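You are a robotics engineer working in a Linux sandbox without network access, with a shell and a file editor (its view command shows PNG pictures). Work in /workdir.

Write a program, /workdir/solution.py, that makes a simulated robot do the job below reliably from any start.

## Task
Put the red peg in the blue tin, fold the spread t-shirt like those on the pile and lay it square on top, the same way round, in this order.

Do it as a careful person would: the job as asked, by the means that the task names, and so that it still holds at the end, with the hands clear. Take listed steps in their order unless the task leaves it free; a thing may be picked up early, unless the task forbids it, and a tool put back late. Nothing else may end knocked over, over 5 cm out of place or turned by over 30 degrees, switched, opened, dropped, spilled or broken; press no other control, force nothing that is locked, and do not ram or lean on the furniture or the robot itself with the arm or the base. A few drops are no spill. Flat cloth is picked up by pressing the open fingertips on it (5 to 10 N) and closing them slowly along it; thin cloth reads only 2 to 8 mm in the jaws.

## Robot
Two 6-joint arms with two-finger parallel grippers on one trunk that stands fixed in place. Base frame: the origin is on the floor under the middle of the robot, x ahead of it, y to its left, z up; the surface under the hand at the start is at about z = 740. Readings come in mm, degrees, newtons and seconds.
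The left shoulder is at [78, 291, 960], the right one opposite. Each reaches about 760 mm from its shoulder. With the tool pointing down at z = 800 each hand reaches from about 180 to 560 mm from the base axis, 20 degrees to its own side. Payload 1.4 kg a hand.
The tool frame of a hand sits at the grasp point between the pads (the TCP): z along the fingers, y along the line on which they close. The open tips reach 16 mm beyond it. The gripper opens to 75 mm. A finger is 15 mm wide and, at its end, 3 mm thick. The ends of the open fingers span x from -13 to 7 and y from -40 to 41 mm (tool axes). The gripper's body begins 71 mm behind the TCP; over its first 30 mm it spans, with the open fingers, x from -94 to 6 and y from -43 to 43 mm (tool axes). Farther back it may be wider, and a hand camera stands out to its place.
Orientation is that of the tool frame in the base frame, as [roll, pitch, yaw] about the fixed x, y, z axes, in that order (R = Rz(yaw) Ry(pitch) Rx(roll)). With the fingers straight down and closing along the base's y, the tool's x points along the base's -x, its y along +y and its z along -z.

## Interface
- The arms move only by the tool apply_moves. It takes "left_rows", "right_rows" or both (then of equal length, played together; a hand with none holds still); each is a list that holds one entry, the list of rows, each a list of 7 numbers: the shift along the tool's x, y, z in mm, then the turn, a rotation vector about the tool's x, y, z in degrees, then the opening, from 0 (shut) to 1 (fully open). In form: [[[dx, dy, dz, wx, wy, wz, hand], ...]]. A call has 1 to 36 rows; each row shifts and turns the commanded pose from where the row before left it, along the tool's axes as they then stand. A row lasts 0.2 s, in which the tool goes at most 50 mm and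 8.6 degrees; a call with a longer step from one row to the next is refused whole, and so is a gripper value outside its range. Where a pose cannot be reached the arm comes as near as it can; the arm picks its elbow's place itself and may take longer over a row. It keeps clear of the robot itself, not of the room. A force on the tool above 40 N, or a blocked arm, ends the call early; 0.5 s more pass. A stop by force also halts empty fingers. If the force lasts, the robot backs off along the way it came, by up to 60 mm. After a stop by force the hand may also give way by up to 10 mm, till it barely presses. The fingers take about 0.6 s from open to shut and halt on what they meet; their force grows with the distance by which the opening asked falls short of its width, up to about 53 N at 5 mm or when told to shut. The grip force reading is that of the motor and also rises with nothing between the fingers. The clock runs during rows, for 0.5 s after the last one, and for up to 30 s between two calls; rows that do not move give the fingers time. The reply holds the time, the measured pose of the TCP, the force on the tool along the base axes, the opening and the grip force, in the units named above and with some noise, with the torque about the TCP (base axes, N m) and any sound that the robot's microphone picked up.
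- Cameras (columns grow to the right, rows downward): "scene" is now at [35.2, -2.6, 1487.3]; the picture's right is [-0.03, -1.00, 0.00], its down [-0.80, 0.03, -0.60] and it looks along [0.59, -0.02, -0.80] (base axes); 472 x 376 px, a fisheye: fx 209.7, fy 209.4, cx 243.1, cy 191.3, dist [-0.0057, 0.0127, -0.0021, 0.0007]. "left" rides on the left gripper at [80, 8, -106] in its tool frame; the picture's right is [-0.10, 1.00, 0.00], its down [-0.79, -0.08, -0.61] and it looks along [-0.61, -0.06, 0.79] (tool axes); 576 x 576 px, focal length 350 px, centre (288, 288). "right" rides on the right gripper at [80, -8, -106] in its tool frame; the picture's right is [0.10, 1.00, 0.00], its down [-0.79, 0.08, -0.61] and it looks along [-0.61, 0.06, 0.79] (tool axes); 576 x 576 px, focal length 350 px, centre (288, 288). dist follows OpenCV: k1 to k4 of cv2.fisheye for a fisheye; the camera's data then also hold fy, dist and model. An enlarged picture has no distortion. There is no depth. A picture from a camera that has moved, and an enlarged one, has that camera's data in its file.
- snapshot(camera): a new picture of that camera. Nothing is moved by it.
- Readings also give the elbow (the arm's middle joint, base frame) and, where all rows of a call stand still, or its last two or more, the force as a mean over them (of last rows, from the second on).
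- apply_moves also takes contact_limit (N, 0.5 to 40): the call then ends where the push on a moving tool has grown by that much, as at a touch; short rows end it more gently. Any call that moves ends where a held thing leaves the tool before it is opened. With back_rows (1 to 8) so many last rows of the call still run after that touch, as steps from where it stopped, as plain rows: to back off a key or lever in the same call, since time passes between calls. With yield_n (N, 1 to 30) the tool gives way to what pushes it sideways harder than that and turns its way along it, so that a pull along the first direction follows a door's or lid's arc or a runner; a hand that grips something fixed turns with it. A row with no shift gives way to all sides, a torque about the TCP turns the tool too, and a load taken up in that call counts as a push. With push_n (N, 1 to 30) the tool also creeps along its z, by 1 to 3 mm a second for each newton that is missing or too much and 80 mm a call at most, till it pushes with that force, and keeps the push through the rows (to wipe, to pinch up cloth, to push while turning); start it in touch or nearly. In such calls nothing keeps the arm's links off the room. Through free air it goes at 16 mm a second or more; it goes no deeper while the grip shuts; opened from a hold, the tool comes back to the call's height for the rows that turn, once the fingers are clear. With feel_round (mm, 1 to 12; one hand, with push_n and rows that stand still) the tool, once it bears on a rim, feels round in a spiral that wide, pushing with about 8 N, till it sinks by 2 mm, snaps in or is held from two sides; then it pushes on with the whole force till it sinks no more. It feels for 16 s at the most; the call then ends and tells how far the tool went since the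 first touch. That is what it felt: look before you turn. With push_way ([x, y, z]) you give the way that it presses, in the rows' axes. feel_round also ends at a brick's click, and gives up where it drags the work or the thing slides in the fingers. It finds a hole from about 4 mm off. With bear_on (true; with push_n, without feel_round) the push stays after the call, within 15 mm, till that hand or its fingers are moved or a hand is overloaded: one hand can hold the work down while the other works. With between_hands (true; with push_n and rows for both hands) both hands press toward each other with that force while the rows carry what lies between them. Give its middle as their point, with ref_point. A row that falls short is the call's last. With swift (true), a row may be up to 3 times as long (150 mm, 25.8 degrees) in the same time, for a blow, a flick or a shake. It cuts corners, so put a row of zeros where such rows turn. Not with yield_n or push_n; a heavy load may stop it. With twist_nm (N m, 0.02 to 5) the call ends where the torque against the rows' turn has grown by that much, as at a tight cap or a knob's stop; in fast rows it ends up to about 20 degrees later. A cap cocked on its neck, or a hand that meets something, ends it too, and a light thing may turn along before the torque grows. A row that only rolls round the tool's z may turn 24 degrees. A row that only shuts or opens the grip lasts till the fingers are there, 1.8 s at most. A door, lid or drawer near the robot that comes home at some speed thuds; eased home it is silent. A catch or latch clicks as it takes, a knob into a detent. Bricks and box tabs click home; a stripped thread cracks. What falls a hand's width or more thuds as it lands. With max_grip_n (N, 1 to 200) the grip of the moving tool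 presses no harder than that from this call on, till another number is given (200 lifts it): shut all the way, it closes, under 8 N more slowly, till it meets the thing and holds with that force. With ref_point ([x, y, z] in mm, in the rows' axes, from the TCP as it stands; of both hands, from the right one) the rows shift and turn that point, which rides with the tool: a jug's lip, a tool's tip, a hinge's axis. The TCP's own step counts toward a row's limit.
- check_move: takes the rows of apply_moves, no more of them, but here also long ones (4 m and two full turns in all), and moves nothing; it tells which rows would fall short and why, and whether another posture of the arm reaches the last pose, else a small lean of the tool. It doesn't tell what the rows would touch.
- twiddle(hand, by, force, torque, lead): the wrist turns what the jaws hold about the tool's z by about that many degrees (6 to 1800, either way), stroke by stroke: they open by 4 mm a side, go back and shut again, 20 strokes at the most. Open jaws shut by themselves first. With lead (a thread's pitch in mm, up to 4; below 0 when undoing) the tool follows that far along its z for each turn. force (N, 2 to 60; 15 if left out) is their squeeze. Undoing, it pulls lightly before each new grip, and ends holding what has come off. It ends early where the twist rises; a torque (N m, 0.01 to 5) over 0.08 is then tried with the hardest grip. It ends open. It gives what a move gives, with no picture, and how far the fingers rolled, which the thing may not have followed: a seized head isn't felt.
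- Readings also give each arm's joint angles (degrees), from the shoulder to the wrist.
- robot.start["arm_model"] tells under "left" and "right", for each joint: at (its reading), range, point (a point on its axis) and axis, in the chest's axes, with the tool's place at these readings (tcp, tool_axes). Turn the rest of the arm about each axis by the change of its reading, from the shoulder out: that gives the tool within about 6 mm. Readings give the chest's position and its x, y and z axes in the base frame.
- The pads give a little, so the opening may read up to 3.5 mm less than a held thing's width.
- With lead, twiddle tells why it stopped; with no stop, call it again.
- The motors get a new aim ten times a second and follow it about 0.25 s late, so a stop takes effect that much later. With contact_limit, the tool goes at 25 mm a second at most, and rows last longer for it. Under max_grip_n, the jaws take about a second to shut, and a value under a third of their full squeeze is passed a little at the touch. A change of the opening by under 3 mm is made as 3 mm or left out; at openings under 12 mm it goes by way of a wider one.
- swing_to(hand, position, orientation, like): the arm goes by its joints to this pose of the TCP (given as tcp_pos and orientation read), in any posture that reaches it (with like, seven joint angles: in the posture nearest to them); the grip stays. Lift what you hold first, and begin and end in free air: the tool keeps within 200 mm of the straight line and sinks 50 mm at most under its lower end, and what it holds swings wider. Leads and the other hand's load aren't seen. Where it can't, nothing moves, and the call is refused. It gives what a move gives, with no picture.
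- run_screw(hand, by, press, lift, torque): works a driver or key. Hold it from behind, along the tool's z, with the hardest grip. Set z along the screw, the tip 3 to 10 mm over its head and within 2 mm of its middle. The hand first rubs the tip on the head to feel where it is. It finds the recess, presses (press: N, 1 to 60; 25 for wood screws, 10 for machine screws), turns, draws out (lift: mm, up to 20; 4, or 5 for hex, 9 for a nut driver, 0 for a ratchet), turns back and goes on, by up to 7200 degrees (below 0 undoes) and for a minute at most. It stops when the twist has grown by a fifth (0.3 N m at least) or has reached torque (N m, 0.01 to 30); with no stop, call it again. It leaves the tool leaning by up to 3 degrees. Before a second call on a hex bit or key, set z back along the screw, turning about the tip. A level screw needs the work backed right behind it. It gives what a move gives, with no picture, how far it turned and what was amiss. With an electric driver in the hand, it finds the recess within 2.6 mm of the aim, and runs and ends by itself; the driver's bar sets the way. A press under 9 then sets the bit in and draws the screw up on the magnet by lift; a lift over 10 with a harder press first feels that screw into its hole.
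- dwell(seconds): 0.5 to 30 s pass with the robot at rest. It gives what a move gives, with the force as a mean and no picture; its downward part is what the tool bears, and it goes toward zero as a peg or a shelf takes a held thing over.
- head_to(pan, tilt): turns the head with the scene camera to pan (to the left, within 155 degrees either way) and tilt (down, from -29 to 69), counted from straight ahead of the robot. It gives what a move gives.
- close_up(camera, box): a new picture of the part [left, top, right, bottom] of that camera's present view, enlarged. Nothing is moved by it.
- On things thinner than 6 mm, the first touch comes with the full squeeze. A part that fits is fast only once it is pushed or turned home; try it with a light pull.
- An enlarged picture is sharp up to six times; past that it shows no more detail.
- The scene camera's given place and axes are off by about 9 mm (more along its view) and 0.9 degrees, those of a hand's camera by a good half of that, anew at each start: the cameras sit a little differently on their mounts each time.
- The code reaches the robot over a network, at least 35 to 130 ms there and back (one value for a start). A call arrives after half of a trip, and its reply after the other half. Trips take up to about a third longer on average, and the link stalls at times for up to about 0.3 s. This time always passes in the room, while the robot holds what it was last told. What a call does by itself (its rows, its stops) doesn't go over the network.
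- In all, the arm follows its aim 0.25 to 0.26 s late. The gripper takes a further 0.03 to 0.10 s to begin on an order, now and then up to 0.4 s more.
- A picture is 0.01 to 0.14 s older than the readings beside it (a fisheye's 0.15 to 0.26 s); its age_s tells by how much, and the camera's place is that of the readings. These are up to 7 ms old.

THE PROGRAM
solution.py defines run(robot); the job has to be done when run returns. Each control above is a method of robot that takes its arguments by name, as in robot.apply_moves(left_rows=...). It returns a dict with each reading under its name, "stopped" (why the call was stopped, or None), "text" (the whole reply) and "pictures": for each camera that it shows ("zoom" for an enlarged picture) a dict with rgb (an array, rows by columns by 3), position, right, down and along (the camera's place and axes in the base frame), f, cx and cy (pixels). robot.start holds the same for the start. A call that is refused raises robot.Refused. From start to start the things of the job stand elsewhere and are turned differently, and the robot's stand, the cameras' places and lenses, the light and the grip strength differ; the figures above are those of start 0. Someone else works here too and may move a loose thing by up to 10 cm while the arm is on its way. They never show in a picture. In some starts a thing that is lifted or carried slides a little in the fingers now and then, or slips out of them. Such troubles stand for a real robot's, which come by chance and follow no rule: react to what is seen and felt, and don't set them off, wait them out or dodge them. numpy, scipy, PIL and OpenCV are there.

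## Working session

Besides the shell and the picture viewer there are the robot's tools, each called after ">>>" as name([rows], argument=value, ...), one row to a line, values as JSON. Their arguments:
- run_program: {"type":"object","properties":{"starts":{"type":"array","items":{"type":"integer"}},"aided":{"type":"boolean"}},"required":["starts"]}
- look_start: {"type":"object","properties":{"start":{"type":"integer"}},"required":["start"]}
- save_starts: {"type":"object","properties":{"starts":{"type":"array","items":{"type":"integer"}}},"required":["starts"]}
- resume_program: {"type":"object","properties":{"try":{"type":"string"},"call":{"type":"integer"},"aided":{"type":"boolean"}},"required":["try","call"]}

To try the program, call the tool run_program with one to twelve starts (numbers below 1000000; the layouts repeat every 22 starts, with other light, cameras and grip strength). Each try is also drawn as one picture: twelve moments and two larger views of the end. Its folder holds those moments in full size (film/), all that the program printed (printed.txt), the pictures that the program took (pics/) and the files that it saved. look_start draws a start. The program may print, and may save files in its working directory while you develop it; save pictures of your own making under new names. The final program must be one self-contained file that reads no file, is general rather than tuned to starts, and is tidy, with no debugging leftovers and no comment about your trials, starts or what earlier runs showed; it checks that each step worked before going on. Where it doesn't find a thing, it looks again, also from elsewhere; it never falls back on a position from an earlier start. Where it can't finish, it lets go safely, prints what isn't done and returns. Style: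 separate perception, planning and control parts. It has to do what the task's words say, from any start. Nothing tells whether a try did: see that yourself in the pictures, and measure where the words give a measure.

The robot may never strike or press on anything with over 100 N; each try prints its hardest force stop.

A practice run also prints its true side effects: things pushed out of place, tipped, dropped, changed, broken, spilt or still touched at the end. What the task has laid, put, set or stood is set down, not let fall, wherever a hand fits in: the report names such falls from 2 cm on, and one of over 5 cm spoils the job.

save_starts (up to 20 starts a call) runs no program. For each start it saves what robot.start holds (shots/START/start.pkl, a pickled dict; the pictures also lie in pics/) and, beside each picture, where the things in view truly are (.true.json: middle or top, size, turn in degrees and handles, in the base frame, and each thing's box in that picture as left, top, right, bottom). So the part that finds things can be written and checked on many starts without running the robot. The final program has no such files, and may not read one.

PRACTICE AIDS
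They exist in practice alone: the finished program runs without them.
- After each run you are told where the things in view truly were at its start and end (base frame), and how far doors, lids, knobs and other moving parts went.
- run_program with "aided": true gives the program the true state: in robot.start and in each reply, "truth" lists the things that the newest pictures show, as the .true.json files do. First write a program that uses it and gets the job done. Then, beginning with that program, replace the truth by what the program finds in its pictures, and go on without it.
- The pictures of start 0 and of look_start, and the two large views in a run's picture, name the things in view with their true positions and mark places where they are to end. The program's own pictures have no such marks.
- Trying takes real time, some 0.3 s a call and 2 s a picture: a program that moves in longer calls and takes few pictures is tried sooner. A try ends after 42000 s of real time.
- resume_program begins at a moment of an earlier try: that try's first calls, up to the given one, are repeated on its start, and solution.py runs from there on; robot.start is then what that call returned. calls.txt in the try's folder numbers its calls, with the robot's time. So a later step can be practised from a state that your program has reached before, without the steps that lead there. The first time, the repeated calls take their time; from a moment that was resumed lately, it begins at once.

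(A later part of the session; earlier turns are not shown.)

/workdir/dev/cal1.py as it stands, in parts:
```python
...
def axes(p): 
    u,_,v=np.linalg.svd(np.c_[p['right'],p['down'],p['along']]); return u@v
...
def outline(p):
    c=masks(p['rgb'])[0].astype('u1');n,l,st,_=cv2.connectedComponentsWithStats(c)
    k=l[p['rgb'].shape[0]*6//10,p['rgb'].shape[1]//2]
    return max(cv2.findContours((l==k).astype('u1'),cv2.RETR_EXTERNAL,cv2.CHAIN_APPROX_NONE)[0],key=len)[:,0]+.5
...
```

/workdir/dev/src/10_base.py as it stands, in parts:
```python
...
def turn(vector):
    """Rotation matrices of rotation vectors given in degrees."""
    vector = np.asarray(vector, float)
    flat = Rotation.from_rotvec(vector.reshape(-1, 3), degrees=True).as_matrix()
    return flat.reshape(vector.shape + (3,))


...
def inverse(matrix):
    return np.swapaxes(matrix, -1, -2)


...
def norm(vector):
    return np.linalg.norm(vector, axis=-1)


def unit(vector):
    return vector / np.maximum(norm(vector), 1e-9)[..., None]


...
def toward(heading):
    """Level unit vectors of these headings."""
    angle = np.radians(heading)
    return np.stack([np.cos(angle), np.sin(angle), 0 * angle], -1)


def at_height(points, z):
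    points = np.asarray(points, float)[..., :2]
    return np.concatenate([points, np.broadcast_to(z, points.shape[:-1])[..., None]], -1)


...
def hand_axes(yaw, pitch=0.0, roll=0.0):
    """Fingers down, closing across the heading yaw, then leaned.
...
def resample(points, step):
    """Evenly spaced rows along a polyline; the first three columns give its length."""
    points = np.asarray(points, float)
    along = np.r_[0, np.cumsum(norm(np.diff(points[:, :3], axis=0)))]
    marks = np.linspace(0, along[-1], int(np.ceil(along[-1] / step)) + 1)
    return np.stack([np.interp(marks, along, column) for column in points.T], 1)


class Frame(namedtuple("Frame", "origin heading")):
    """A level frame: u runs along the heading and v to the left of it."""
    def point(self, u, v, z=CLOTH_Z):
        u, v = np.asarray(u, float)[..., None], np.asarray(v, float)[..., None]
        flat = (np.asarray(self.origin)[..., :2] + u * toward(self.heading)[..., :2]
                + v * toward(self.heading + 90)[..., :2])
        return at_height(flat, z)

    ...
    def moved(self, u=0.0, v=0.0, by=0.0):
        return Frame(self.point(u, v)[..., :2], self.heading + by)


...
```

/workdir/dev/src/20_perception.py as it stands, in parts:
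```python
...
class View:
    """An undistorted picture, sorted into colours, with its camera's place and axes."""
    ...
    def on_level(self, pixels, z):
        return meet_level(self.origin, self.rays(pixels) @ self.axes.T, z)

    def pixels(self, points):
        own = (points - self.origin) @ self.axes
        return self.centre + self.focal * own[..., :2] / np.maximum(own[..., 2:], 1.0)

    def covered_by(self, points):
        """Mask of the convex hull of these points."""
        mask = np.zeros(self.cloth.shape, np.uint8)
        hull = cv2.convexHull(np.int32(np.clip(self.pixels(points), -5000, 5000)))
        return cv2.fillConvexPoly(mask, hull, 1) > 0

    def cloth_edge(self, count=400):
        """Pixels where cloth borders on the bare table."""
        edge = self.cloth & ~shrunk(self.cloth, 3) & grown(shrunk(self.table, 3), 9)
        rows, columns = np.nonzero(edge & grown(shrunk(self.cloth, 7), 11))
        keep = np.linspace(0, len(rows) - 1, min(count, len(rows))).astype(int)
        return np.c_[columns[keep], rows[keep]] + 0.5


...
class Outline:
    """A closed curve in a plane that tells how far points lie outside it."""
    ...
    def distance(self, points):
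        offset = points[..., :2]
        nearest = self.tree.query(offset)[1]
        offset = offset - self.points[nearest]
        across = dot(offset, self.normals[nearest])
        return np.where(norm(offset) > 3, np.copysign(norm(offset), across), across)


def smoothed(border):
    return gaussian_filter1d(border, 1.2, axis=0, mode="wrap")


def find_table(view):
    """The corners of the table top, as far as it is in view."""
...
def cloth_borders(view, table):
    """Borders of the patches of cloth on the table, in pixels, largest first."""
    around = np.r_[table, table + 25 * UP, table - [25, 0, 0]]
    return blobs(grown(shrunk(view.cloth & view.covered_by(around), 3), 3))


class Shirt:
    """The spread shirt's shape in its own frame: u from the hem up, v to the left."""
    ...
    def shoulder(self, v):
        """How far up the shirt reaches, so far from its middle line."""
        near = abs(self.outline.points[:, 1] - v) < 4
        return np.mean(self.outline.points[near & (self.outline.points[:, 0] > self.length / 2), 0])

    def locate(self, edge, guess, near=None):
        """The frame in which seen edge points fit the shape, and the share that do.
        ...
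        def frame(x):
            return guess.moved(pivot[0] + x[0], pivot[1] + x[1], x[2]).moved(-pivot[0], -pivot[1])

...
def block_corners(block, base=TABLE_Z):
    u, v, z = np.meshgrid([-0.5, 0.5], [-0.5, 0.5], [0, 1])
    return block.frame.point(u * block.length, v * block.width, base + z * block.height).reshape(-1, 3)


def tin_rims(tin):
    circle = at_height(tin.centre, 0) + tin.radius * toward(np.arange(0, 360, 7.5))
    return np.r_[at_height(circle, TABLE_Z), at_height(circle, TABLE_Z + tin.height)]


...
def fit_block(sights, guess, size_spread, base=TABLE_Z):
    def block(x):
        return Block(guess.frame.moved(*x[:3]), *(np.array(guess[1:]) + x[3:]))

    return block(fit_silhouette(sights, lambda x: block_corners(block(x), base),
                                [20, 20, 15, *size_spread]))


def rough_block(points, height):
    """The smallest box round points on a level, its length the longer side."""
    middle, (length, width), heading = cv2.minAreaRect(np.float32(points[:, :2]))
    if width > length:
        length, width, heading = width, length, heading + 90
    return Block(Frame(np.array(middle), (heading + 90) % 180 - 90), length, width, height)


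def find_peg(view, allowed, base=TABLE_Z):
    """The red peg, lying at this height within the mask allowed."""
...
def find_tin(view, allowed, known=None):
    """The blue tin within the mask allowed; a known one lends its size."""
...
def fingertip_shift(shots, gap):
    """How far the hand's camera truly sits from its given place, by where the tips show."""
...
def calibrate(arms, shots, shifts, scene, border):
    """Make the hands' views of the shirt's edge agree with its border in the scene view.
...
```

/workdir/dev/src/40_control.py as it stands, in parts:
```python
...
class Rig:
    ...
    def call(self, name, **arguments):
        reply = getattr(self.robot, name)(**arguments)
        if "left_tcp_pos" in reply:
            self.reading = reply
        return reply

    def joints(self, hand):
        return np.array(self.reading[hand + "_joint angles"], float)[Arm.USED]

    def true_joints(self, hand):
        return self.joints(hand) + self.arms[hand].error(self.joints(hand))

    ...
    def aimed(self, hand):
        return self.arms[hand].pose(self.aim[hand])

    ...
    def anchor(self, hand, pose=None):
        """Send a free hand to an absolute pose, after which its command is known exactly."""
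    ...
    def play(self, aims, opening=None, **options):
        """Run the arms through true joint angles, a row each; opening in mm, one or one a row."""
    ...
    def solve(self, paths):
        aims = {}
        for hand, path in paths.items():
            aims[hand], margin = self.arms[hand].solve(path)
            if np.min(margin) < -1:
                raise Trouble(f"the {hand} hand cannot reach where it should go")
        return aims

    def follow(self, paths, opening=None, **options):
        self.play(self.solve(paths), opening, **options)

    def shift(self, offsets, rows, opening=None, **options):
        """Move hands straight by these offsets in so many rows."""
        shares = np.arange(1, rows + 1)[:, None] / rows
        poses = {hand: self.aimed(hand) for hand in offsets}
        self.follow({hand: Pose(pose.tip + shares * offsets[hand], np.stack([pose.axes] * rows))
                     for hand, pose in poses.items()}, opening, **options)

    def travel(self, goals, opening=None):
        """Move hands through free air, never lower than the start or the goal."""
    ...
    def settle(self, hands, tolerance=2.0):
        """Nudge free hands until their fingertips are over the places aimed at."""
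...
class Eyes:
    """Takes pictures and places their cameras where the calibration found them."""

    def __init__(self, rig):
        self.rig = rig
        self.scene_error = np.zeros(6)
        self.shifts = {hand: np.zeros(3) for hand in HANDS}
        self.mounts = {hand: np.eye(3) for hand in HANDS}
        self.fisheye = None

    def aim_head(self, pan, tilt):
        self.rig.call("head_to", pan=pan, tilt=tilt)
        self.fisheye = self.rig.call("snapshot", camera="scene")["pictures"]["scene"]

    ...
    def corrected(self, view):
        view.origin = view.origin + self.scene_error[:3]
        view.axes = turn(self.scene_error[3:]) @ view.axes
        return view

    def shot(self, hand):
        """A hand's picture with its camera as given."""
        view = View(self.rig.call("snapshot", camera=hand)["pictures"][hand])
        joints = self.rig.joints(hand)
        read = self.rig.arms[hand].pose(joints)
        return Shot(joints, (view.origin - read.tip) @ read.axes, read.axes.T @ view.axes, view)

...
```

View /workdir/view/m.png

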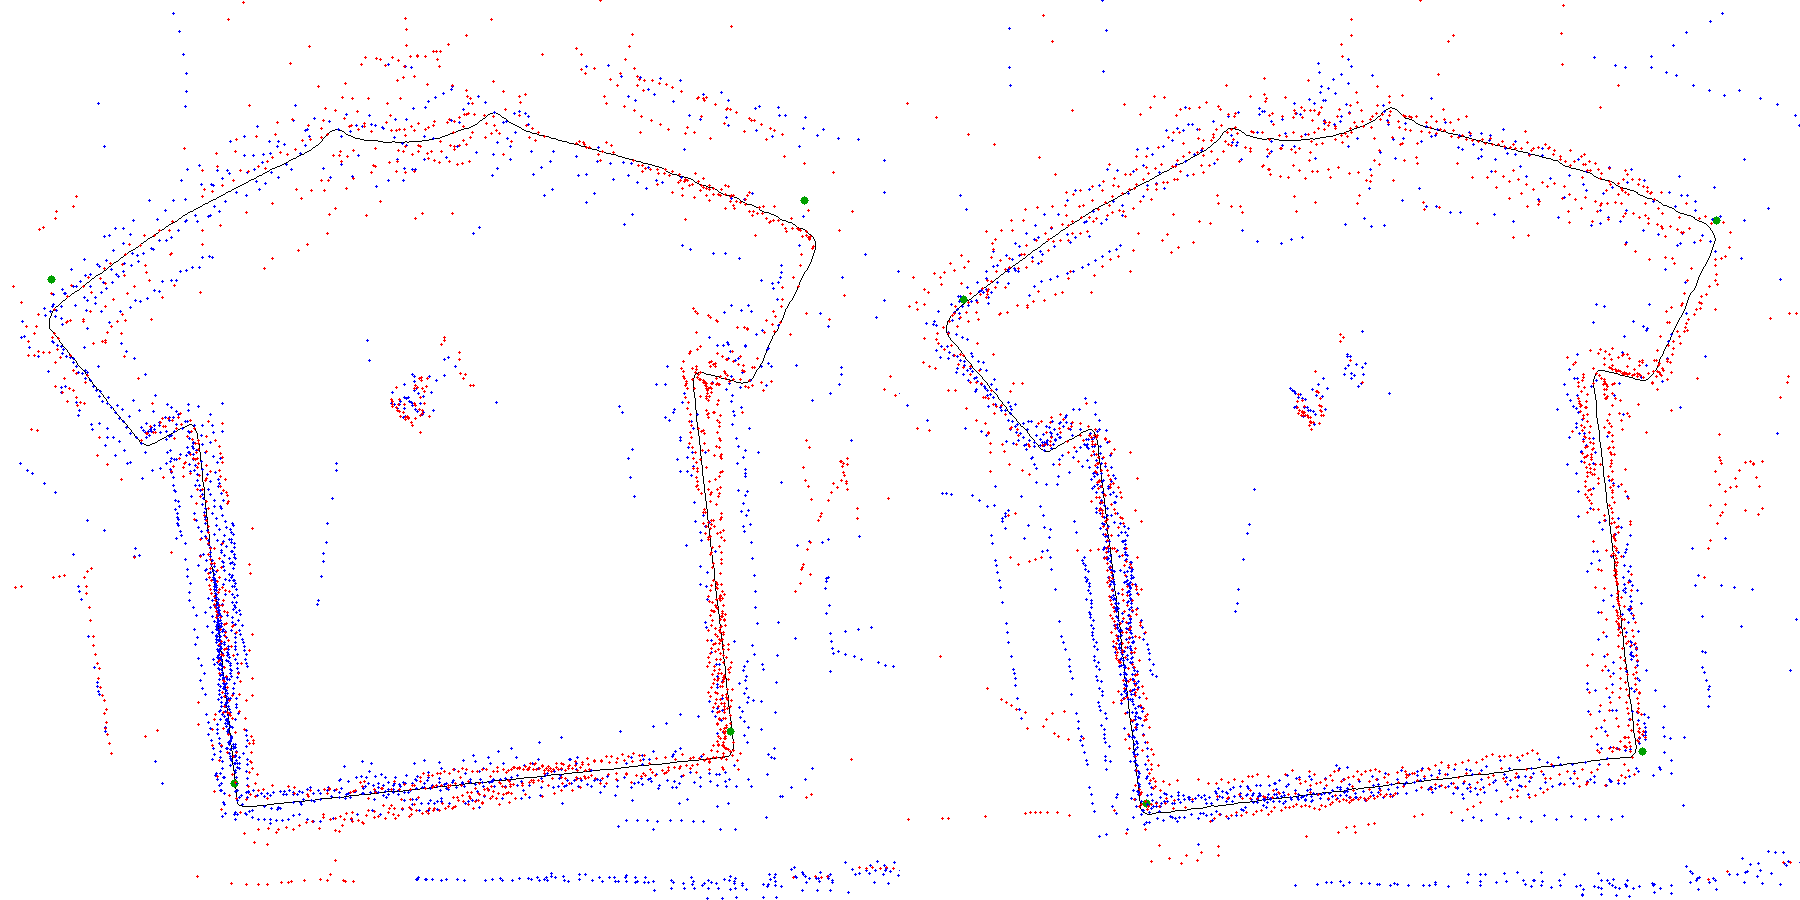

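```bash
cd /workdir/dev/src
cat > 30_planning.py <<'E'

# ======================================================================
# Planning
# ======================================================================

PITCHES, ROLLS = np.arange(-35.0, 56, 5), np.arange(-75.0, 76, 5)
# Balls round the parts of a hand behind its fingers: place from the fingertips, and radius.
HAND_BALLS = np.array([[77, 0, -122, 25], [-15, 25, -102, 25], [-15, -25, -102, 25],
                       [-75, 25, -102, 25], [-75, -25, -102, 25], [-47, 0, -170, 45.0]])
LEVEL = 0.5         # a give in roll that keeps both fingertips on the cloth

Room = namedtuple("Room", "table tin pile")     # outlines of the table and of what stands on it


def excess(value):
    return np.maximum(value, 0) ** 2


def hand_balls(pose):
    return pose.tip[..., None, :] + HAND_BALLS[:, :3] @ inverse(pose.axes)


def lean_costs(arm, tips, yaws, pitch=(10, 25), roll=(0, 40), floor=TABLE_Z):
    """How awkward each lean of the hand is at each place.

    Pitch and roll each hold the wished angle and the give round it.
    """
    def column(value):
        return np.broadcast_to(value, len(tips))[:, None, None]

    leans = hand_axes(0, PITCHES[:, None], ROLLS)
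    pose = Pose(tips[:, None, None], turn(column(yaws)[..., None] * UP) @ leans)
    lowest = np.min(hand_balls(Pose(np.zeros(3), leans))[..., 2] - HAND_BALLS[:, 3], -1)
    return (((PITCHES[:, None] - column(pitch[0])) / column(pitch[1])) ** 2
            + ((ROLLS - column(roll[0])) / column(roll[1])) ** 2
            + excess((9 - arm.solve(pose)[1]) / 2)
            + excess((column(floor) + 25 - column(tips[:, 2]) - lowest) / 4))


def strain(arm, tips, yaws, **wishes):
    """How awkward each of these places is at its best lean."""
    return lean_costs(arm, tips, yaws, **wishes).min((1, 2))


def hand_path(arm, tips, yaws, stiffness=(0.03, 0.004), **wishes):
    """Poses along the places that stay in reach and change their lean gently."""
    costs = lean_costs(arm, tips, yaws, **wishes)
    pitch_step = stiffness[0] * (PITCHES[:, None] - PITCHES) ** 2
    roll_step = stiffness[1] * (ROLLS[:, None] - ROLLS) ** 2
    for i in range(len(costs) - 2, -1, -1):
        ahead = np.min(costs[i + 1][None] + pitch_step[..., None], 1)
        costs[i] += np.min(ahead[:, None] + roll_step, 2)
    leans, step = [], 0
    for cost in costs:
        i, j = np.unravel_index(np.argmin(cost + step), cost.shape)
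        leans.append((PITCHES[i], ROLLS[j]))
        step = pitch_step[i][:, None] + roll_step[j]
    leans = np.array(leans)
    if len(leans) > 4:
        leans[1:-1] = gaussian_filter1d(leans, 1.0, axis=0, mode="nearest")[1:-1]
    return Pose(tips, hand_axes(yaws, *leans.T))


def part(path, index):
    return Pose(path.tip[index], path.axes[index])


def hand_pose(arm, tip, yaw, **wishes):
    return part(hand_path(arm, np.array([tip], float), np.array([yaw], float), **wishes), 0)


def raised(pose, by):
    return pose._replace(tip=pose.tip + by * UP)


def park_pose(arm):
    """Beside the arm's base, where it hides little of the table."""
    base = arm.pivots[0]
    heading = 0.0 if base[1] > 0 else -52.0
    return Pose(at_height(base + 230 * toward(heading), 950), hand_axes(heading / 2))


def survey_poses(arm, shirt, shot, count=12):
    """Varied poses from which a hand's camera sees the shirt's edge run two ways."""
    random = np.random.default_rng(0)
    side, tries = np.sign(arm.pivots[0, 1]), 1500
    tips = shirt.frame.point(random.uniform(-30, shirt.length, tries),
                             side * random.uniform(-0.6, 1.0, tries) * shirt.half_span,
                             random.choice([825.0, 825.0, 880.0, 950.0], tries))
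    bearing = arm.bearing(tips)
    lean = turn(random.uniform(0, 35, (tries, 1)) * toward(bearing - 90))
    poses = Pose(tips, lean @ hand_axes(bearing + random.uniform(-105, 105, tries)))
    joints, margin = arm.solve(poses)
    edge, normals = shirt.frame.point(*shirt.outline.points[::4].T), shirt.outline.normals[::4]
    own = (edge - (tips + poses.axes @ shot.origin)[:, None]) @ poses.axes @ shot.axes
    x, y = own[..., 0] / own[..., 2], own[..., 1] / own[..., 2]
    seen = (own[..., 2] > 0) & (own[..., 2] < 380) & (abs(x) < 0.75) & (y > -0.75) & (y < 0.1)
    spread = np.linalg.eigvalsh(np.einsum("pe,ei,ej->pij", 1.0 * seen, normals, normals))[:, 0]
    good = np.flatnonzero((margin > 8) & (spread > 9) & (tips[:, 0] > 220))
    joints = joints[good] / [12, 10, 18, 12, 12, 40]
    chosen = [0]
    while len(chosen) < min(count, len(good)):
        chosen.append(np.argmax(norm(joints[:, None] - joints[chosen]).min(1)))
    return [part(poses, good[i]) for i in sorted(chosen, key=lambda i: joints[i, 5])]


def ring(corners):
    """The outline of a polygon."""
    return Outline(resample(at_height(np.r_[corners, corners[:1]], 0), 4.0)[:-1])


def crowding(room, points, gap=15.0, overhang=0.0):
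    """How badly sets of points come near the tin or the pile, or lie off the table."""
    return (excess((gap - room.tin.distance(points).min(-1)) / 10)
            + excess((gap - room.pile.distance(points).min(-1)) / 10)
            + excess((room.table.distance(points).max(-1) - overhang) / 10))


def placements(middle, xs, ys, headings, length):
    """Frames of a thing this long, whose middle is shifted by xs and ys, as one stack."""
    x, y, heading = (a.ravel() for a in np.meshgrid(xs, ys, headings))
    return Frame(np.c_[x, y] + middle[:2], heading).moved(-length / 2)


def spread_out(frames, local):
    """Local points (u, v) in each frame of a stack."""
    return Frame(frames.origin[:, None], frames.heading[:, None]).point(*np.asarray(local).T)


def cheapest(frames, rough, exact, tries=120):
    """The best frame of a stack; the exact cost is added only for those with a low rough one."""
    best = np.argsort(rough)[:tries]
    cost = rough[best] + exact(Frame(frames.origin[best], frames.heading[best]))
    choice = best[np.argmin(cost)]
    note("cheapest", frames.origin[choice], frames.heading[choice], rough[choice], cost.min())
    return Frame(frames.origin[choice], frames.heading[choice])


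def between(first, second, shares, pivot):
    """Frames on the way from one to the other, on which the point pivot up u goes straight."""
    start, end = first.moved(pivot).origin, second.moved(pivot).origin
    shares = np.asarray(shares, float)
    return Frame(start + shares[..., None] * (end - start),
                 first.heading + shares * (second.heading - first.heading)).moved(-pivot)


def plan_peg(arm, peg, tin):
    """Poses for taking the peg and for setting it down, with the same lean so it stays level."""
    yaw = arm.bearing(peg.frame.origin) + (peg.frame.heading - arm.bearing(peg.frame.origin) + 90) % 180 - 90
    tips = np.array([at_height(peg.frame.origin, TABLE_Z + 4), at_height(tin.centre, TABLE_Z + 9)])
    tips = np.r_[tips[:1], tips + 90 * UP, tips[1:]]
    yaws = np.repeat([yaw, arm.bearing(tin.centre)], 2)
    path = hand_path(arm, tips, yaws, stiffness=(1, 1), roll=(0, 3))
    return part(path, 0), part(path, 3)


class SideFold:
    """Both sides go under in one go.

    The hands pinch the hem and the shoulder on the right fold line and lift the shirt.
    They lay its left side down, turn back, and lay the body over it and the right side.
    """

    OPENING = 36.0      # of the fingers before a pinch
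    INSET = 16.0        # of the pinches from the cloth's edge
    STRETCH = 12.0      # by which the hands aim farther apart than the cloth allows
    TURN_BACK = 22.0    # by which the hands are lower than the folded width when they turn back
    OVERRUN = 10.0
    DRAG = 5.0
    STEP = 22.0

    def __init__(self, arms, shirt, width):
        self.arms, self.shirt, self.half = arms, shirt, width / 2
        self.line = -(self.half - 3)
        self.pinches = {"left": (self.INSET, self.line),
                        "right": (shirt.shoulder(self.line) - self.INSET, self.line)}
        long_side = shirt.half_span - self.line
        # (v, height) of the fingertips over the place where the folded strip will lie
        self.laying = np.array([
            [self.half + self.OVERRUN - (shirt.half_span - self.half) - 40, long_side + 25],
            [self.half + self.OVERRUN, width - self.TURN_BACK],
            [self.line - self.DRAG + 18, 30],
            [self.line - self.DRAG, 12]])

    def pinch_strain(self, frames):
        return sum(strain(self.arms[hand], frames.point(*at), frames.heading, roll=(0, LEVEL))
                   for hand, at in self.pinches.items())

    def lay_strain(self, frames):
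        return sum(strain(self.arms[hand], frames.point(at[0], v, TABLE_Z + height), frames.heading)
                   for hand, at in self.pinches.items() for v, height in self.laying[:2]) / 3

    def paths(self, spread, strip, pinches):
        """The hands' paths from the pinches until the strip lies, and the row of turning back."""
        top, rows = self.laying[0], 16
        shares = np.linspace(0, 1, rows + 1)
        hanging = strip.moved(0, top[0] - self.line)
        lift = between(spread, hanging, np.clip(1.25 * shares - 0.25, 0, 1) ** 1.5, self.shirt.length / 2)
        height = CLOTH_Z + top[1] * np.sin(np.radians(20 * shares ** 0.5 + 70 * shares)) * np.minimum(0.4 + 3 * shares, 1)
        down = resample(np.c_[self.laying[:2], [0, 0]], self.STEP)[[0, *range(0, 0)] if 0 else slice(None)]
        back = resample(np.c_[self.laying[1:], [0, 0, 0]], self.STEP)[1:]
        lay = np.r_[down[:1], down, back]
        paths = {}
        for (hand, at), away in zip(self.pinches.items(), (-1, 1)):
            u = at[0] + away * self.STRETCH / 2
            tips = np.r_[lift.point(u, self.line, height), strip.point(u, lay[:, 0], TABLE_Z + lay[:, 1])]
            tips[:rows + 1] += (1 - shares[:, None]) * (pinches[hand] - spread.point(*at))
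            tips[0] = pinches[hand]
            yaws = np.r_[lift.heading, np.full(len(lay), strip.heading)]
            give = np.r_[LEVEL, np.full(len(tips) - 1, 40)]
            wish = np.r_[np.zeros(rows + 1), np.linspace(10, 35, len(lay))]
            paths[hand] = hand_path(self.arms[hand], tips, yaws, roll=(wish, give), stiffness=(0.08, 0.004))
        return paths, (rows + 1, rows + 2 + len(down))


def plan_slide(arms, shirt, start, fold, room):
    """Where to turn the spread shirt so the fold's pinches are in reach, and the paths there."""
    middle = shirt.length / 2
    rim = shirt.outline.points[::12]
    ends = placements(start.moved(middle).origin, np.arange(-90, 31, 15), np.arange(-60, 91, 15),
                      np.arange(-75, -39, 5.0), shirt.length)
    half_way = between(start, ends, 0.5, middle)
    rough = (crowding(room, spread_out(ends, rim), overhang=5)
             + crowding(room, spread_out(half_way, rim), gap=0, overhang=60)
             + (norm(ends.moved(middle).origin - start.moved(middle).origin) / 70) ** 2
             + ((ends.heading + 45) / 25) ** 2)
    end = cheapest(ends, rough, fold.pinch_strain, 250)
    shares = np.linspace(0, 1, int(abs(end.heading - start.heading) / 6) + 2)
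    frames = between(start, end, shares, middle)
    holds = np.array([[0.06 * shirt.length, 0.72 * shirt.half_width],
                      [0.76 * shirt.length, -0.84 * shirt.half_width]])
    taut = 6 * unit(holds[1] - holds[0]) * np.minimum(np.arange(len(shares)) / 2, 1)[:, None]
    paths = {}
    for hand, hold, away in zip(HANDS, holds, (-1, 1)):
        tips = frames.point(*(hold + away * taut).T)
        yaws = frames.heading + np.mean(arms[hand].bearing(tips) - frames.heading)
        paths[hand] = hand_path(arms[hand], tips, yaws, roll=(0, 12), stiffness=(0.03, 0.03))
    return end, paths


def plan_strip(arms, shirt, spread, fold, room):
    """Where to lay the shirt with its sides under, so that both hands reach its middle."""
    middle = shirt.length / 2
    u, v = np.meshgrid(np.linspace(0, shirt.length, 10), np.linspace(-1, 1, 5) * fold.half)
    strips = placements(spread.moved(middle).origin, np.arange(-150, 31, 15), np.arange(-75, 76, 15),
                        np.arange(-130, -94, 5.0), shirt.length)
    rough = (crowding(room, spread_out(strips, np.c_[u.ravel(), v.ravel()]), gap=25, overhang=-20)
             + excess((strips.moved(middle).origin[:, 0] - 400) / 150))

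    def exact(frames):
        return fold.lay_strain(frames) + sum(
            strain(arms[hand], frames.point(middle, side * (fold.half - 18)), frames.heading + 90,
                   roll=(0, 3), pitch=(wish, 25))
            for hand, side, wish in (("left", -1, 30), ("right", 1, -15)))

    return cheapest(strips, rough, exact, 250)

E
cat > 50_job.py <<'E'

# ======================================================================
# The job
# ======================================================================

WORK_AREA = np.array([[x, y, TABLE_Z] for x in (180, 850) for y in (-800, 450)], float)
PRESS_DEPTH = 11.0


class Job:
    def __init__(self, robot):
        self.rig = Rig(robot)
        self.eyes, self.arms = Eyes(self.rig), self.rig.arms

    def park(self, *hands):
        self.rig.travel({hand: park_pose(self.arms[hand]) for hand in hands or HANDS})

    def get_ready(self):
        rig, eyes = self.rig, self.eyes
        eyes.aim_head(-15, 58)
        for hand in HANDS:
            rig.anchor(hand, park_pose(self.arms[hand]))
        wide = eyes.scene(WORK_AREA)
        table = find_table(wide)
        rough = wide.on_level(cloth_borders(wide, table)[0], CLOTH_Z)
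        scene = eyes.scene(rough)
        border = smoothed(cloth_borders(scene, table)[0])
        shirt = Shirt(scene.on_level(border, CLOTH_Z))
        shots = {}
        for hand in HANDS:
            shots[hand] = [eyes.shot(hand)]
            for pose in survey_poses(self.arms[hand], shirt, shots[hand][0]):
                rig.travel({hand: pose}, FULL_OPENING)
                rig.call("dwell", seconds=0.5)
                shots[hand].append(eyes.shot(hand))
                record("shot", hand, rig.joints(hand), rig.aim[hand], rig.command[hand], rig.sense[hand])
            self.park(hand)
            eyes.shifts[hand] = fingertip_shift(shots[hand], rig.gap(hand))
        eyes.scene_error, eyes.mounts, misfit = calibrate(self.arms, shots, eyes.shifts, scene, border)
        note("calibrated", misfit, eyes.scene_error, eyes.shifts, [a.offset for a in self.arms.values()])
        for hand in HANDS:
            rig.aim[hand] = rig.true_joints(hand)
        self.shirt = Shirt(eyes.corrected(scene).on_level(border, CLOTH_Z))
        self.table = find_table(eyes.corrected(wide))
        near = wide.covered_by(self.table)
        self.tin = find_tin(wide, near)
        pile = wide.on_level(cloth_borders(wide, self.table)[1], TABLE_Z + 25)
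        view = eyes.scene(pile, 10)
        border = min(cloth_borders(view, self.table), key=lambda b: norm(b.mean(0) - view.pixels(pile.mean(0))))
        self.pile = fit_block([(view, border)], rough_block(pile, 42.0), [20, 20, 2])
        s = self.shirt
        note("shirt", s.frame, s.length, s.half_width, s.half_span, "tin", self.tin, "pile", self.pile)

    def room(self):
        return Room(ring(self.table), ring(tin_rims(self.tin)[:48]),
                    ring(block_corners(self.pile)[[0, 2, 6, 4]]))

    def off_shirt(self, view):
        inner = self.shirt.frame.point(*(self.shirt.outline.points * [1, 0.55]).T)
        return view.covered_by(self.table) & ~view.covered_by(inner) & ~view.covered_by(block_corners(self.pile))

    def peg_to_tin(self):
        rig, eyes, hand = self.rig, self.eyes, "left"
        view = eyes.scene(WORK_AREA * [1, 0.7, 1] + [0, 150, 0])
        peg = find_peg(view, self.off_shirt(view))
        for height in (90, 35):
            take, put = plan_peg(self.arms[hand], peg, self.tin)
            rig.travel({hand: raised(take, height)}, 50)
            view = eyes.hand(hand)
            seen = find_peg(view, self.off_shirt(view))
            note("peg", peg, "->", seen)
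            peg = seen or peg
        take, put = plan_peg(self.arms[hand], peg, self.tin)
        rig.travel({hand: raised(take, 28)})
        rig.settle([hand])
        rig.shift({hand: -28 * UP}, 3)
        note("at peg", rig.pose(hand).tip - take.tip)
        rig.shift({hand: 0 * UP}, 1, 0, max_grip_n=20)
        held = rig.gap(hand)
        rig.shift({hand: 90 * UP}, 3)
        rig.travel({hand: raised(put, 90)})
        view = eyes.hand(hand)
        note("gap", held, rig.gap(hand), "tin", self.tin, find_tin(view, view.covered_by(self.table), self.tin))
        rig.travel({hand: raised(put, 50)})
        rig.settle([hand])
        rig.shift({hand: -50 * UP}, 4)
        note("at tin", rig.pose(hand).tip - put.tip)
        rig.shift({hand: 0 * UP}, 1, held + 14, max_grip_n=200)
        rig.shift({hand: 90 * UP}, 3)
        eyes.hand(hand)

    def hover(self, poses, opening):
        """Bring the fingertips just over these poses."""
        self.rig.travel({hand: raised(pose, 75) for hand, pose in poses.items()}, opening)
        self.rig.shift({hand: -50 * UP for hand in poses}, 3)
        self.rig.settle(list(poses))
        note("hover", {hand: self.rig.pose(hand).tip - raised(pose, 25).tip for hand, pose in poses.items()})

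    def turn_shirt(self):
        rig = self.rig
        self.fold = SideFold(self.arms, self.shirt, 189.0)
        end, paths = plan_slide(self.arms, self.shirt, self.shirt.frame, self.fold, self.room())
        self.hover({hand: part(path, 0) for hand, path in paths.items()}, 15)
        rig.shift({hand: -28 * UP for hand in HANDS}, 3)
        note("pressed", {hand: rig.pose(hand).tip - path.tip[0] for hand, path in paths.items()})
        rig.follow({hand: raised(path, -3) for hand, path in paths.items()}, push_n=3)
        note("slid", {hand: rig.pose(hand).tip - path.tip[-1] for hand, path in paths.items()})
        rig.shift({hand: np.array([-25, 0, 90]) for hand in HANDS}, 3)
        for hand in HANDS:
            rig.anchor(hand, park_pose(self.arms[hand]))
        self.spread = end

    def fold_sides(self):
        rig, shirt, fold = self.rig, self.shirt, self.fold
        view = self.eyes.scene(self.spread.point(*shirt.outline.points.T), 12)
        edge = view.on_level(view.cloth_edge(800), CLOTH_Z)
        spread, share = shirt.locate(edge, self.spread)
        local = {hand: shirt.locate(edge, spread, at) for hand, at in fold.pinches.items()}
        pinches = {hand: local[hand][0].point(*at) for hand, at in fold.pinches.items()}
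        note("spread", self.spread, spread, share, local, norm(pinches["left"] - pinches["right"]), fold.pinches)
        self.strip = plan_strip(self.arms, shirt, spread, fold, self.room())
        paths, marks = fold.paths(spread, self.strip, pinches)
        aims = rig.solve(paths)
        self.hover({hand: part(path, 0) for hand, path in paths.items()}, fold.OPENING)
        self.pinch(HANDS, fold.OPENING)
        for a, b in zip((1, *marks), (*marks, None)):
            rig.play({hand: aim[a:b] for hand, aim in aims.items()})
            note("fold", {hand: (rig.pose(hand).tip - rig.aimed(hand).tip, rig.gap(hand)) for hand in HANDS})
            peek(self, self.strip.moved(shirt.length / 2))
        self.let_go(HANDS)
        self.park()
        peek(self, self.strip.moved(shirt.length / 2), True)

    def pinch(self, hands, opening):
        rig = self.rig
        rig.shift({hand: -(25 + PRESS_DEPTH) * UP for hand in hands}, 3)
        note("pressed", {hand: (rig.pose(hand).tip - rig.aimed(hand).tip, rig.reading[hand + "_contact_force"]) for hand in hands})
        rig.shift({hand: -0.5 * UP for hand in hands}, 5, np.maximum(np.linspace(0.75, -0.25, 5), 0) * opening)
        note("pinched", {hand: (rig.pose(hand).tip - rig.aimed(hand).tip, rig.gap(hand), rig.reading[hand + "_grip_force"]) for hand in hands})

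    def let_go(self, hands):
        rig = self.rig
        rig.shift({hand: 0 * UP for hand in hands}, 1, 18)
        rig.shift({hand: 45 * UP - 45 * rig.aimed(hand).axes[:, 2] for hand in hands}, 3)

E
cat > /workdir/dev/harness.py <<'E'
"""development wrapper: loads src/*.py, logs to a file, keeps checkpoints"""
import glob,os,pickle,time,sys,types,traceback,numpy as np,cv2
np.set_printoptions(precision=1,suppress=True,linewidth=220,legacy='1.25')
def load():
    m=types.ModuleType('prog');sys.modules['prog']=m
    src=''.join(open(f).read() for f in sorted(glob.glob('/workdir/dev/src/*.py')))
    exec(compile(src,'prog','exec'),m.__dict__);m.T0=time.time();m.JOB=None;m.REC=[];m.NP=0
    import linecache;linecache.cache['prog']=(len(src),None,src.splitlines(True),'prog')
    def fmt(a):
        if isinstance(a,dict): return '{'+' '.join(f'{k[0]}:{fmt(v)}' for k,v in a.items())+'}'
        if isinstance(a,(tuple,list)): return '('+' '.join(fmt(v) for v in a)+')'
        if isinstance(a,(float,np.floating)): return '%.2f'%a if abs(a)<3 else '%.1f'%a
        return str(a)
    def note(*a):
        with open('log.txt','a') as f: f.write('t=%s w=%.0f '%(m.JOB.rig.reading['clock'] if m.JOB else '',time.time()-m.T0)+' '.join(fmt(v) for v in a)+'\n')
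    def peek(job,frame,flat=False,size=270):
        if getattr(m,'DRY',0): return
        u,v=np.meshgrid([-size,size],[-size*.6,size*.6]);P=frame.point(u.ravel(),v.ravel())
        if not flat: P=np.r_[P,frame.point(np.array([-size,size]),np.zeros(2),1050)]
        view=job.eyes.scene(P,0);m.NP+=1;rgb=m.LAST
        if flat:
            U,V=np.meshgrid(np.arange(size,-size,-1.),np.arange(size*.7,-size*.7,-1.),indexing='ij')
            uv=np.float32(view.pixels(frame.point(U,V,748.))-.5);rgb=cv2.remap(rgb,uv[...,0],uv[...,1],cv2.INTER_LINEAR)
            for k in range(-5,6):
                a=int(size+k*50);b=int(size*.7+k*50);cv2.line(rgb,(0,a),(8,a),(255,255,255));cv2.line(rgb,(b,0),(b,8),(255,255,255))
        cv2.imwrite('peek%02d.png'%m.NP,rgb[...,::-1])
    init=m.View.__init__
    def keep(self,pic): m.LAST=pic['rgb'];init(self,pic)
    m.View.__init__=keep
    m.note=note;m.peek=peek;m.record=lambda *a:(m.REC.append(a),pickle.dump(m.REC,open('rec.pkl','wb')))
    return m
def key(r): return (r['clock'],tuple(r['left_tcp_pos']),tuple(r['right_tcp_pos']))
def save(m,job,name):
    job.rig.call('dwell',seconds=.5)
    r=job.rig.robot;job.rig.robot=None;rd=job.rig.reading;job.rig.reading={k:v for k,v in rd.items() if k!='pictures'}
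    pickle.dump(job,open(f'ck_{name}_{rd["clock"]}.pkl','wb'));job.rig.robot=r;m.note('checkpoint',name)
def begin(m,robot):
    if robot.start['clock']<.5: m.JOB=m.Job(robot);return m.JOB,None
    best=None
    for f in glob.glob('/workdir/runs/*/ck_*.pkl'):
        if abs(float(f.split('_')[-1][:-4])-robot.start['clock'])>1.5: continue
        j=pickle.load(open(f,'rb'));d=sum(np.abs(np.subtract(j.rig.reading[h+'_joint angles'],robot.start[h+'_joint angles'])).sum() for h in m.HANDS)+abs(j.rig.reading['clock']-robot.start['clock'])
        if best is None or d<best[0]: best=(d,j,f)
    d,j,f=best;j.rig.robot=robot;j.rig.reading=robot.start;m.JOB=j;m.note('resumed',f,d)
    return j,f.split('_')[-2]
def steps(m,robot,names):
    job,done=begin(m,robot)
    try:
        for n in names[[x.replace('_','') for x in names].index(done)+1 if done else 0:]:
            getattr(job,n)();save(m,job,n.replace('_',''))
    except Exception as e:
        m.note(traceback.format_exc());print('FAILED',repr(e)[:300])
def start_number():
    import re;return int(re.search(r'start(\d+)',os.getcwd()).group(1))
E
cat > /workdir/dev/dry.py <<'E'
"""planner dry run over the layouts, with true places"""
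import sys;sys.path.insert(0,'/workdir/dev')
from harness import *
import json
os.chdir('/tmp');m=load();globals().update({k:v for k,v in m.__dict__.items() if not k.startswith('__')});m.note=lambda *a:print('   ',*[np.round(x,1) if not isinstance(x,str) else x for x in a])
D=pickle.load(open('/workdir/runs/006_start3/cal.pkl','rb'));sc=View(D['scene'][2]);S0=Shirt(sc.on_level(smoothed(cloth_borders(sc,find_table(View(D['scene'][0])))[0]),CLOTH_Z))
def layout(s):
    T={}
    for c in ('scene','left','right'):
        for t in json.load(open(f'/workdir/shots/{s}/pics/000_{c}.true.json'))['things']: T[t['name']]=t
    st=pickle.load(open(f'/workdir/shots/{s}/start.pkl','rb'));arms={h:Arm(st,h) for h in HANDS}
    oc=np.array(T['yellow t-shirt']['own_corners']);S0.frame=Frame((oc[0]+oc[1])[:2]/2,6.);c=T['yellow t-shirt']['centre']
    p=T.get('folded yellow t-shirt',dict(centre=[c[0]-70,c[1]-365],yaw=-90))
    pile=Block(Frame(np.array(p['centre'][:2]),p['yaw']+90),229,189,42);tin=Tin(np.array(T['blue tin']['centre'][:2]),50,45)
    table=np.array([[c[0]-263,c[1]-616],[c[0]+487,c[1]-616],[c[0]+487,c[1]+570],[c[0]-263,c[1]+570.]])
    peg=Block(Frame(np.array(T['red peg']['centre'][:2]),T['red peg']['yaw']),72,18,16)
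    return arms,S0,pile,tin,peg,Room(ring(table),ring(tin_rims(tin)[:48]),ring(block_corners(pile)[[0,2,6,4]]))
def leans(arm,path):
    z=path.axes[...,2];return 'margin %.0f tilt %s'%(arm.solve(path)[1].min(),np.degrees(np.arccos(-z[...,2]))[::5].round())
if __name__=='__main__':
  for s in map(int,sys.argv[1:]):
    arms,S,pile,tin,peg,room=layout(s);print(s,S.frame);t=time.time()
    print('    peg',[ (arms['left'].solve(p)[1].round(),np.degrees(np.arccos(-p.axes[2,2])).round()) for p in plan_peg(arms['left'],peg,tin)])
    fold=SideFold(arms,S,189.);end,P=plan_slide(arms,S,S.frame,fold,room)
    for h in HANDS: print('    slide',h,leans(arms[h],P[h]))
    strip=plan_strip(arms,S,end,fold,room);P,marks=fold.paths(end,strip,{h:end.point(*a) for h,a in fold.pinches.items()})
    for h in HANDS: print('    fold',h,leans(arms[h],P[h]))
    print('    centre',end.moved(225).origin,strip.moved(225).origin,marks,len(P['left'].tip),'time %.1f'%(time.time()-t))
E
cd /workdir; sed -i 's/\[\[0, \*range(0, 0)\] if 0 else slice(None)\]//' dev/src/30_planning.py; python3 dev/dry.py 0 9 11 17 3 18
```

```text
0 Frame(origin=array([ 270.5, -163.5]), heading=6.0)
    peg [(53.0, 10.0), (62.0, 10.0)]
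    cheapest [348.9  30.4] -45.0 0.1 0.1
    slide left margin 48 tilt [10. 10.]
    slide right margin 13 tilt [21. 15.]
    cheapest [388.9  64.1] -95.0 0.0 0.4
    fold left margin 8 tilt [20. 20. 22. 28. 25. 25. 26. 30. 33.]
    fold right margin 8 tilt [10. 18. 22. 33. 27. 22. 24. 27. 25.]
    centre [ 508.  -128.7] [ 369.3 -160. ] (17, 32) 44 time 2.1
9 Frame(origin=array([270.5, -63.5]), heading=6.0)
    peg [(23.0, 10.0), (44.0, 10.0)]
    cheapest [335.9 131.2] -40.0 0.3 0.4
    slide left margin 52 tilt [10. 10.]
    slide right margin 11 tilt [25. 20.]
    cheapest [403.9 179.1] -95.0 0.0 0.9
    fold left margin 8 tilt [15. 15. 21. 29. 26. 25. 26. 30. 33.]
    fold right margin 8 tilt [20. 21. 22. 31. 25. 20. 22. 25. 25.]
    centre [508.2 -13.4] [384.3 -45. ] (17, 32) 44 time 2.0
11 Frame(origin=array([ 320.5, -263.5]), heading=6.0)
    peg [(26.0, 10.0), (27.0, 10.0)]
    cheapest [429.5 -19.6] -60.0 0.6 0.6
    slide left margin 11 tilt [15. 15. 17.]
    slide right margin 9 tilt [35. 20. 15.]
    cheapest [438.9  39.1] -95.0 0.0 0.6
    fold left margin 9 tilt [15. 16. 32. 32. 26. 25. 26. 30. 33.]
    fold right margin 9 tilt [10. 18. 23. 30. 24. 22. 24. 27. 27.]
    centre [ 542.  -214.4] [ 419.3 -185. ] (17, 32) 44 time 1.8
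17 Frame(origin=array([ 320.5, -263.5]), heading=6.0)
    peg [(27.0, 20.0), (55.0, 20.0)]
    cheapest [413.3 -44.9] -55.0 0.2 0.3
    slide left margin 16 tilt [15. 15. 19.]
    slide right margin 11 tilt [35. 22. 20.]
    cheapest [438.9  39.1] -95.0 0.0 0.6
    fold left margin 9 tilt [20. 20. 29. 31. 26. 25. 26. 30. 33.]
    fold right margin 9 tilt [15. 22. 25. 30. 26. 25. 26. 29. 29.]
    centre [ 542.3 -229.2] [ 419.3 -185. ] (17, 32) 44 time 1.8
3 Frame(origin=array([ 220.5, -163.5]), heading=6.0)
    peg [(49.0, 10.0), (55.0, 10.0)]
    cheapest [298.9  30.4] -45.0 0.1 0.1
    slide left margin 57 tilt [10. 10.]
    slide right margin 12 tilt [10. 10.]
    cheapest [383.9  64.1] -95.0 0.0 0.4
    fold left margin 8 tilt [20. 20. 22. 28. 25. 25. 26. 30. 33.]
    fold right margin 7 tilt [10. 11. 21. 35. 27. 22. 24. 27. 25.]
    centre [ 458.  -128.7] [ 364.3 -160. ] (17, 32) 44 time 1.9
18 Frame(origin=array([ 320.5, -113.5]), heading=6.0)
    peg [(62.0, 10.0), (56.0, 10.0)]
    cheapest [413.3 105.1] -55.0 0.2 0.2
    slide left margin 26 tilt [10. 10. 10.]
    slide right margin 7 tilt [35. 20. 20.]
    cheapest [438.9 114.1] -95.0 0.0 1.1
    fold left margin 10 tilt [15. 15. 21. 29. 25. 25. 26. 30. 33.]
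    fold right margin 8 tilt [10. 18. 22. 31. 27. 22. 24. 27. 27.]
    centre [542.3 -79.2] [ 419.3 -110. ] (17, 32) 44 time 2.1
```

```bash
cd /workdir; python3 - <<'E'
import re
p='dev/src/30_planning.py';s=open(p).read()
s=re.sub(r"height = CLOTH_Z \+ top\[1\] \* np.sin.*","height = CLOTH_Z + top[1] * (0.3 * shares + 0.7 * np.sin(np.pi / 2 * shares) ** 2)",s)
open(p,'w').write(s)
E
cat > solution.py <<'E'
import sys; sys.path.insert(0,'/workdir/dev')
from harness import *
V={132:{},133:dict(TURN_BACK=37),134:dict(TURN_BACK=7),135:dict(OPENING=50),143:dict(OPENING=26),141:dict(STRETCH=22),149:dict(OVERRUN=30,DRAG=0),150:dict(STEP=32)}
def run(robot):
    m=load()
    for k,v in V.get(start_number(),{}).items(): setattr(m.SideFold,k,v)
    steps(m,robot,['get_ready','peg_to_tin','turn_shirt','fold_sides'])
E
```

```text
(no output)
```

>>> run_program(starts=[132], aided=true)

```text
start 132: the program ran to its end; ended at 74 s after 52 calls; force stops 0; side effects: none; picture: runs/007_start132/film.png
truly, at the start (base frame, mm): red peg middle [444.0, 122.0, 748.0], turned 6.0 degrees; blue tin inside top [420.0, 232.0, 744.0], turned -24.0 degrees; yellow t-shirt middle [501.0, -139.0, 742.0], its own corners (two of the hem, then the upper outer ends) [[253.0, 2.0, 742.0], [288.0, -329.0, 742.0], [642.0, -378.0, 743.0], [589.0, 124.0, 743.0]], the middle of its top edge [703.0, -118.0, 742.0], 100% lying open; blue tin middle [420.0, 232.0, 763.0], turned -114.0 degrees; folded yellow t-shirt middle [411.0, -518.0, 771.0], turned -94.0 degrees; folded yellow t-shirt middle [421.0, -530.0, 750.0], turned -96.0 degrees
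truly, at the end (base frame, mm): red peg middle [444.0, 122.0, 748.0], turned 6.0 degrees; blue tin inside top [420.0, 232.0, 744.0], turned -24.0 degrees; yellow t-shirt middle [501.0, -139.0, 742.0], its own corners (two of the hem, then the upper outer ends) [[253.0, 2.0, 742.0], [288.0, -329.0, 742.0], [642.0, -378.0, 743.0], [589.0, 124.0, 743.0]], the middle of its top edge [703.0, -118.0, 742.0], 100% lying open; blue tin middle [420.0, 232.0, 763.0], turned -114.0 degrees
FAILED Trouble('a move ended early: head pan, tilt: [-14.9, 58.0]')
```

```bash
cd /workdir/runs/007_start132; cat log.txt | cut -c1-400; tail -5 calls.txt; ls pics | grep png | tr '\n' ' '; python3 - <<'E'
import pickle,numpy as np
np.set_printoptions(precision=1,suppress=True)
for r in pickle.load(open('rec.pkl','rb'))[:0]: pass
E
```

```text
t=74.2 w=157 Traceback (most recent call last):
  File "/workdir/dev/harness.py", line 50, in steps
    getattr(job,n)();save(m,job,n.replace('_',''))
    ~~~~~~~~~~~~~~^^
  File "prog", line 1024, in get_ready
    rig.travel({hand: pose}, FULL_OPENING)
    ~~~~~~~~~~^^^^^^^^^^^^^^^^^^^^^^^^^^^^
  File "prog", line 934, in travel
    self.play(aims, opening)
    ~~~~~~~~~^^^^^^^^^^^^^^^
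  File "prog", line 900, in play
    raise Trouble("a move ended early: " + (reply["stopped"] or reply["text"].splitlines()[-1]))
prog.Trouble: a move ended early: head pan, tilt: [-14.9, 58.0]

48 65.8 s snapshot
49 69.2 s apply_moves
50 70.3 s dwell
51 70.4 s snapshot
52 74.2 s apply_moves
000_left.png 000_right.png 000_scene.png 002_scene.png 005_zoom.png 006_zoom.png 007_left.png 011_left.png 015_left.png 018_left.png 022_left.png 026_left.png 029_left.png 033_left.png 036_left.png 040_left.png 043_left.png 047_left.png 050_left.png 053_right.png 057_right.png 060_right.png Traceback (most recent call last):
  File "<stdin>", line 3, in <module>
ModuleNotFoundError: No module named 'prog'
```

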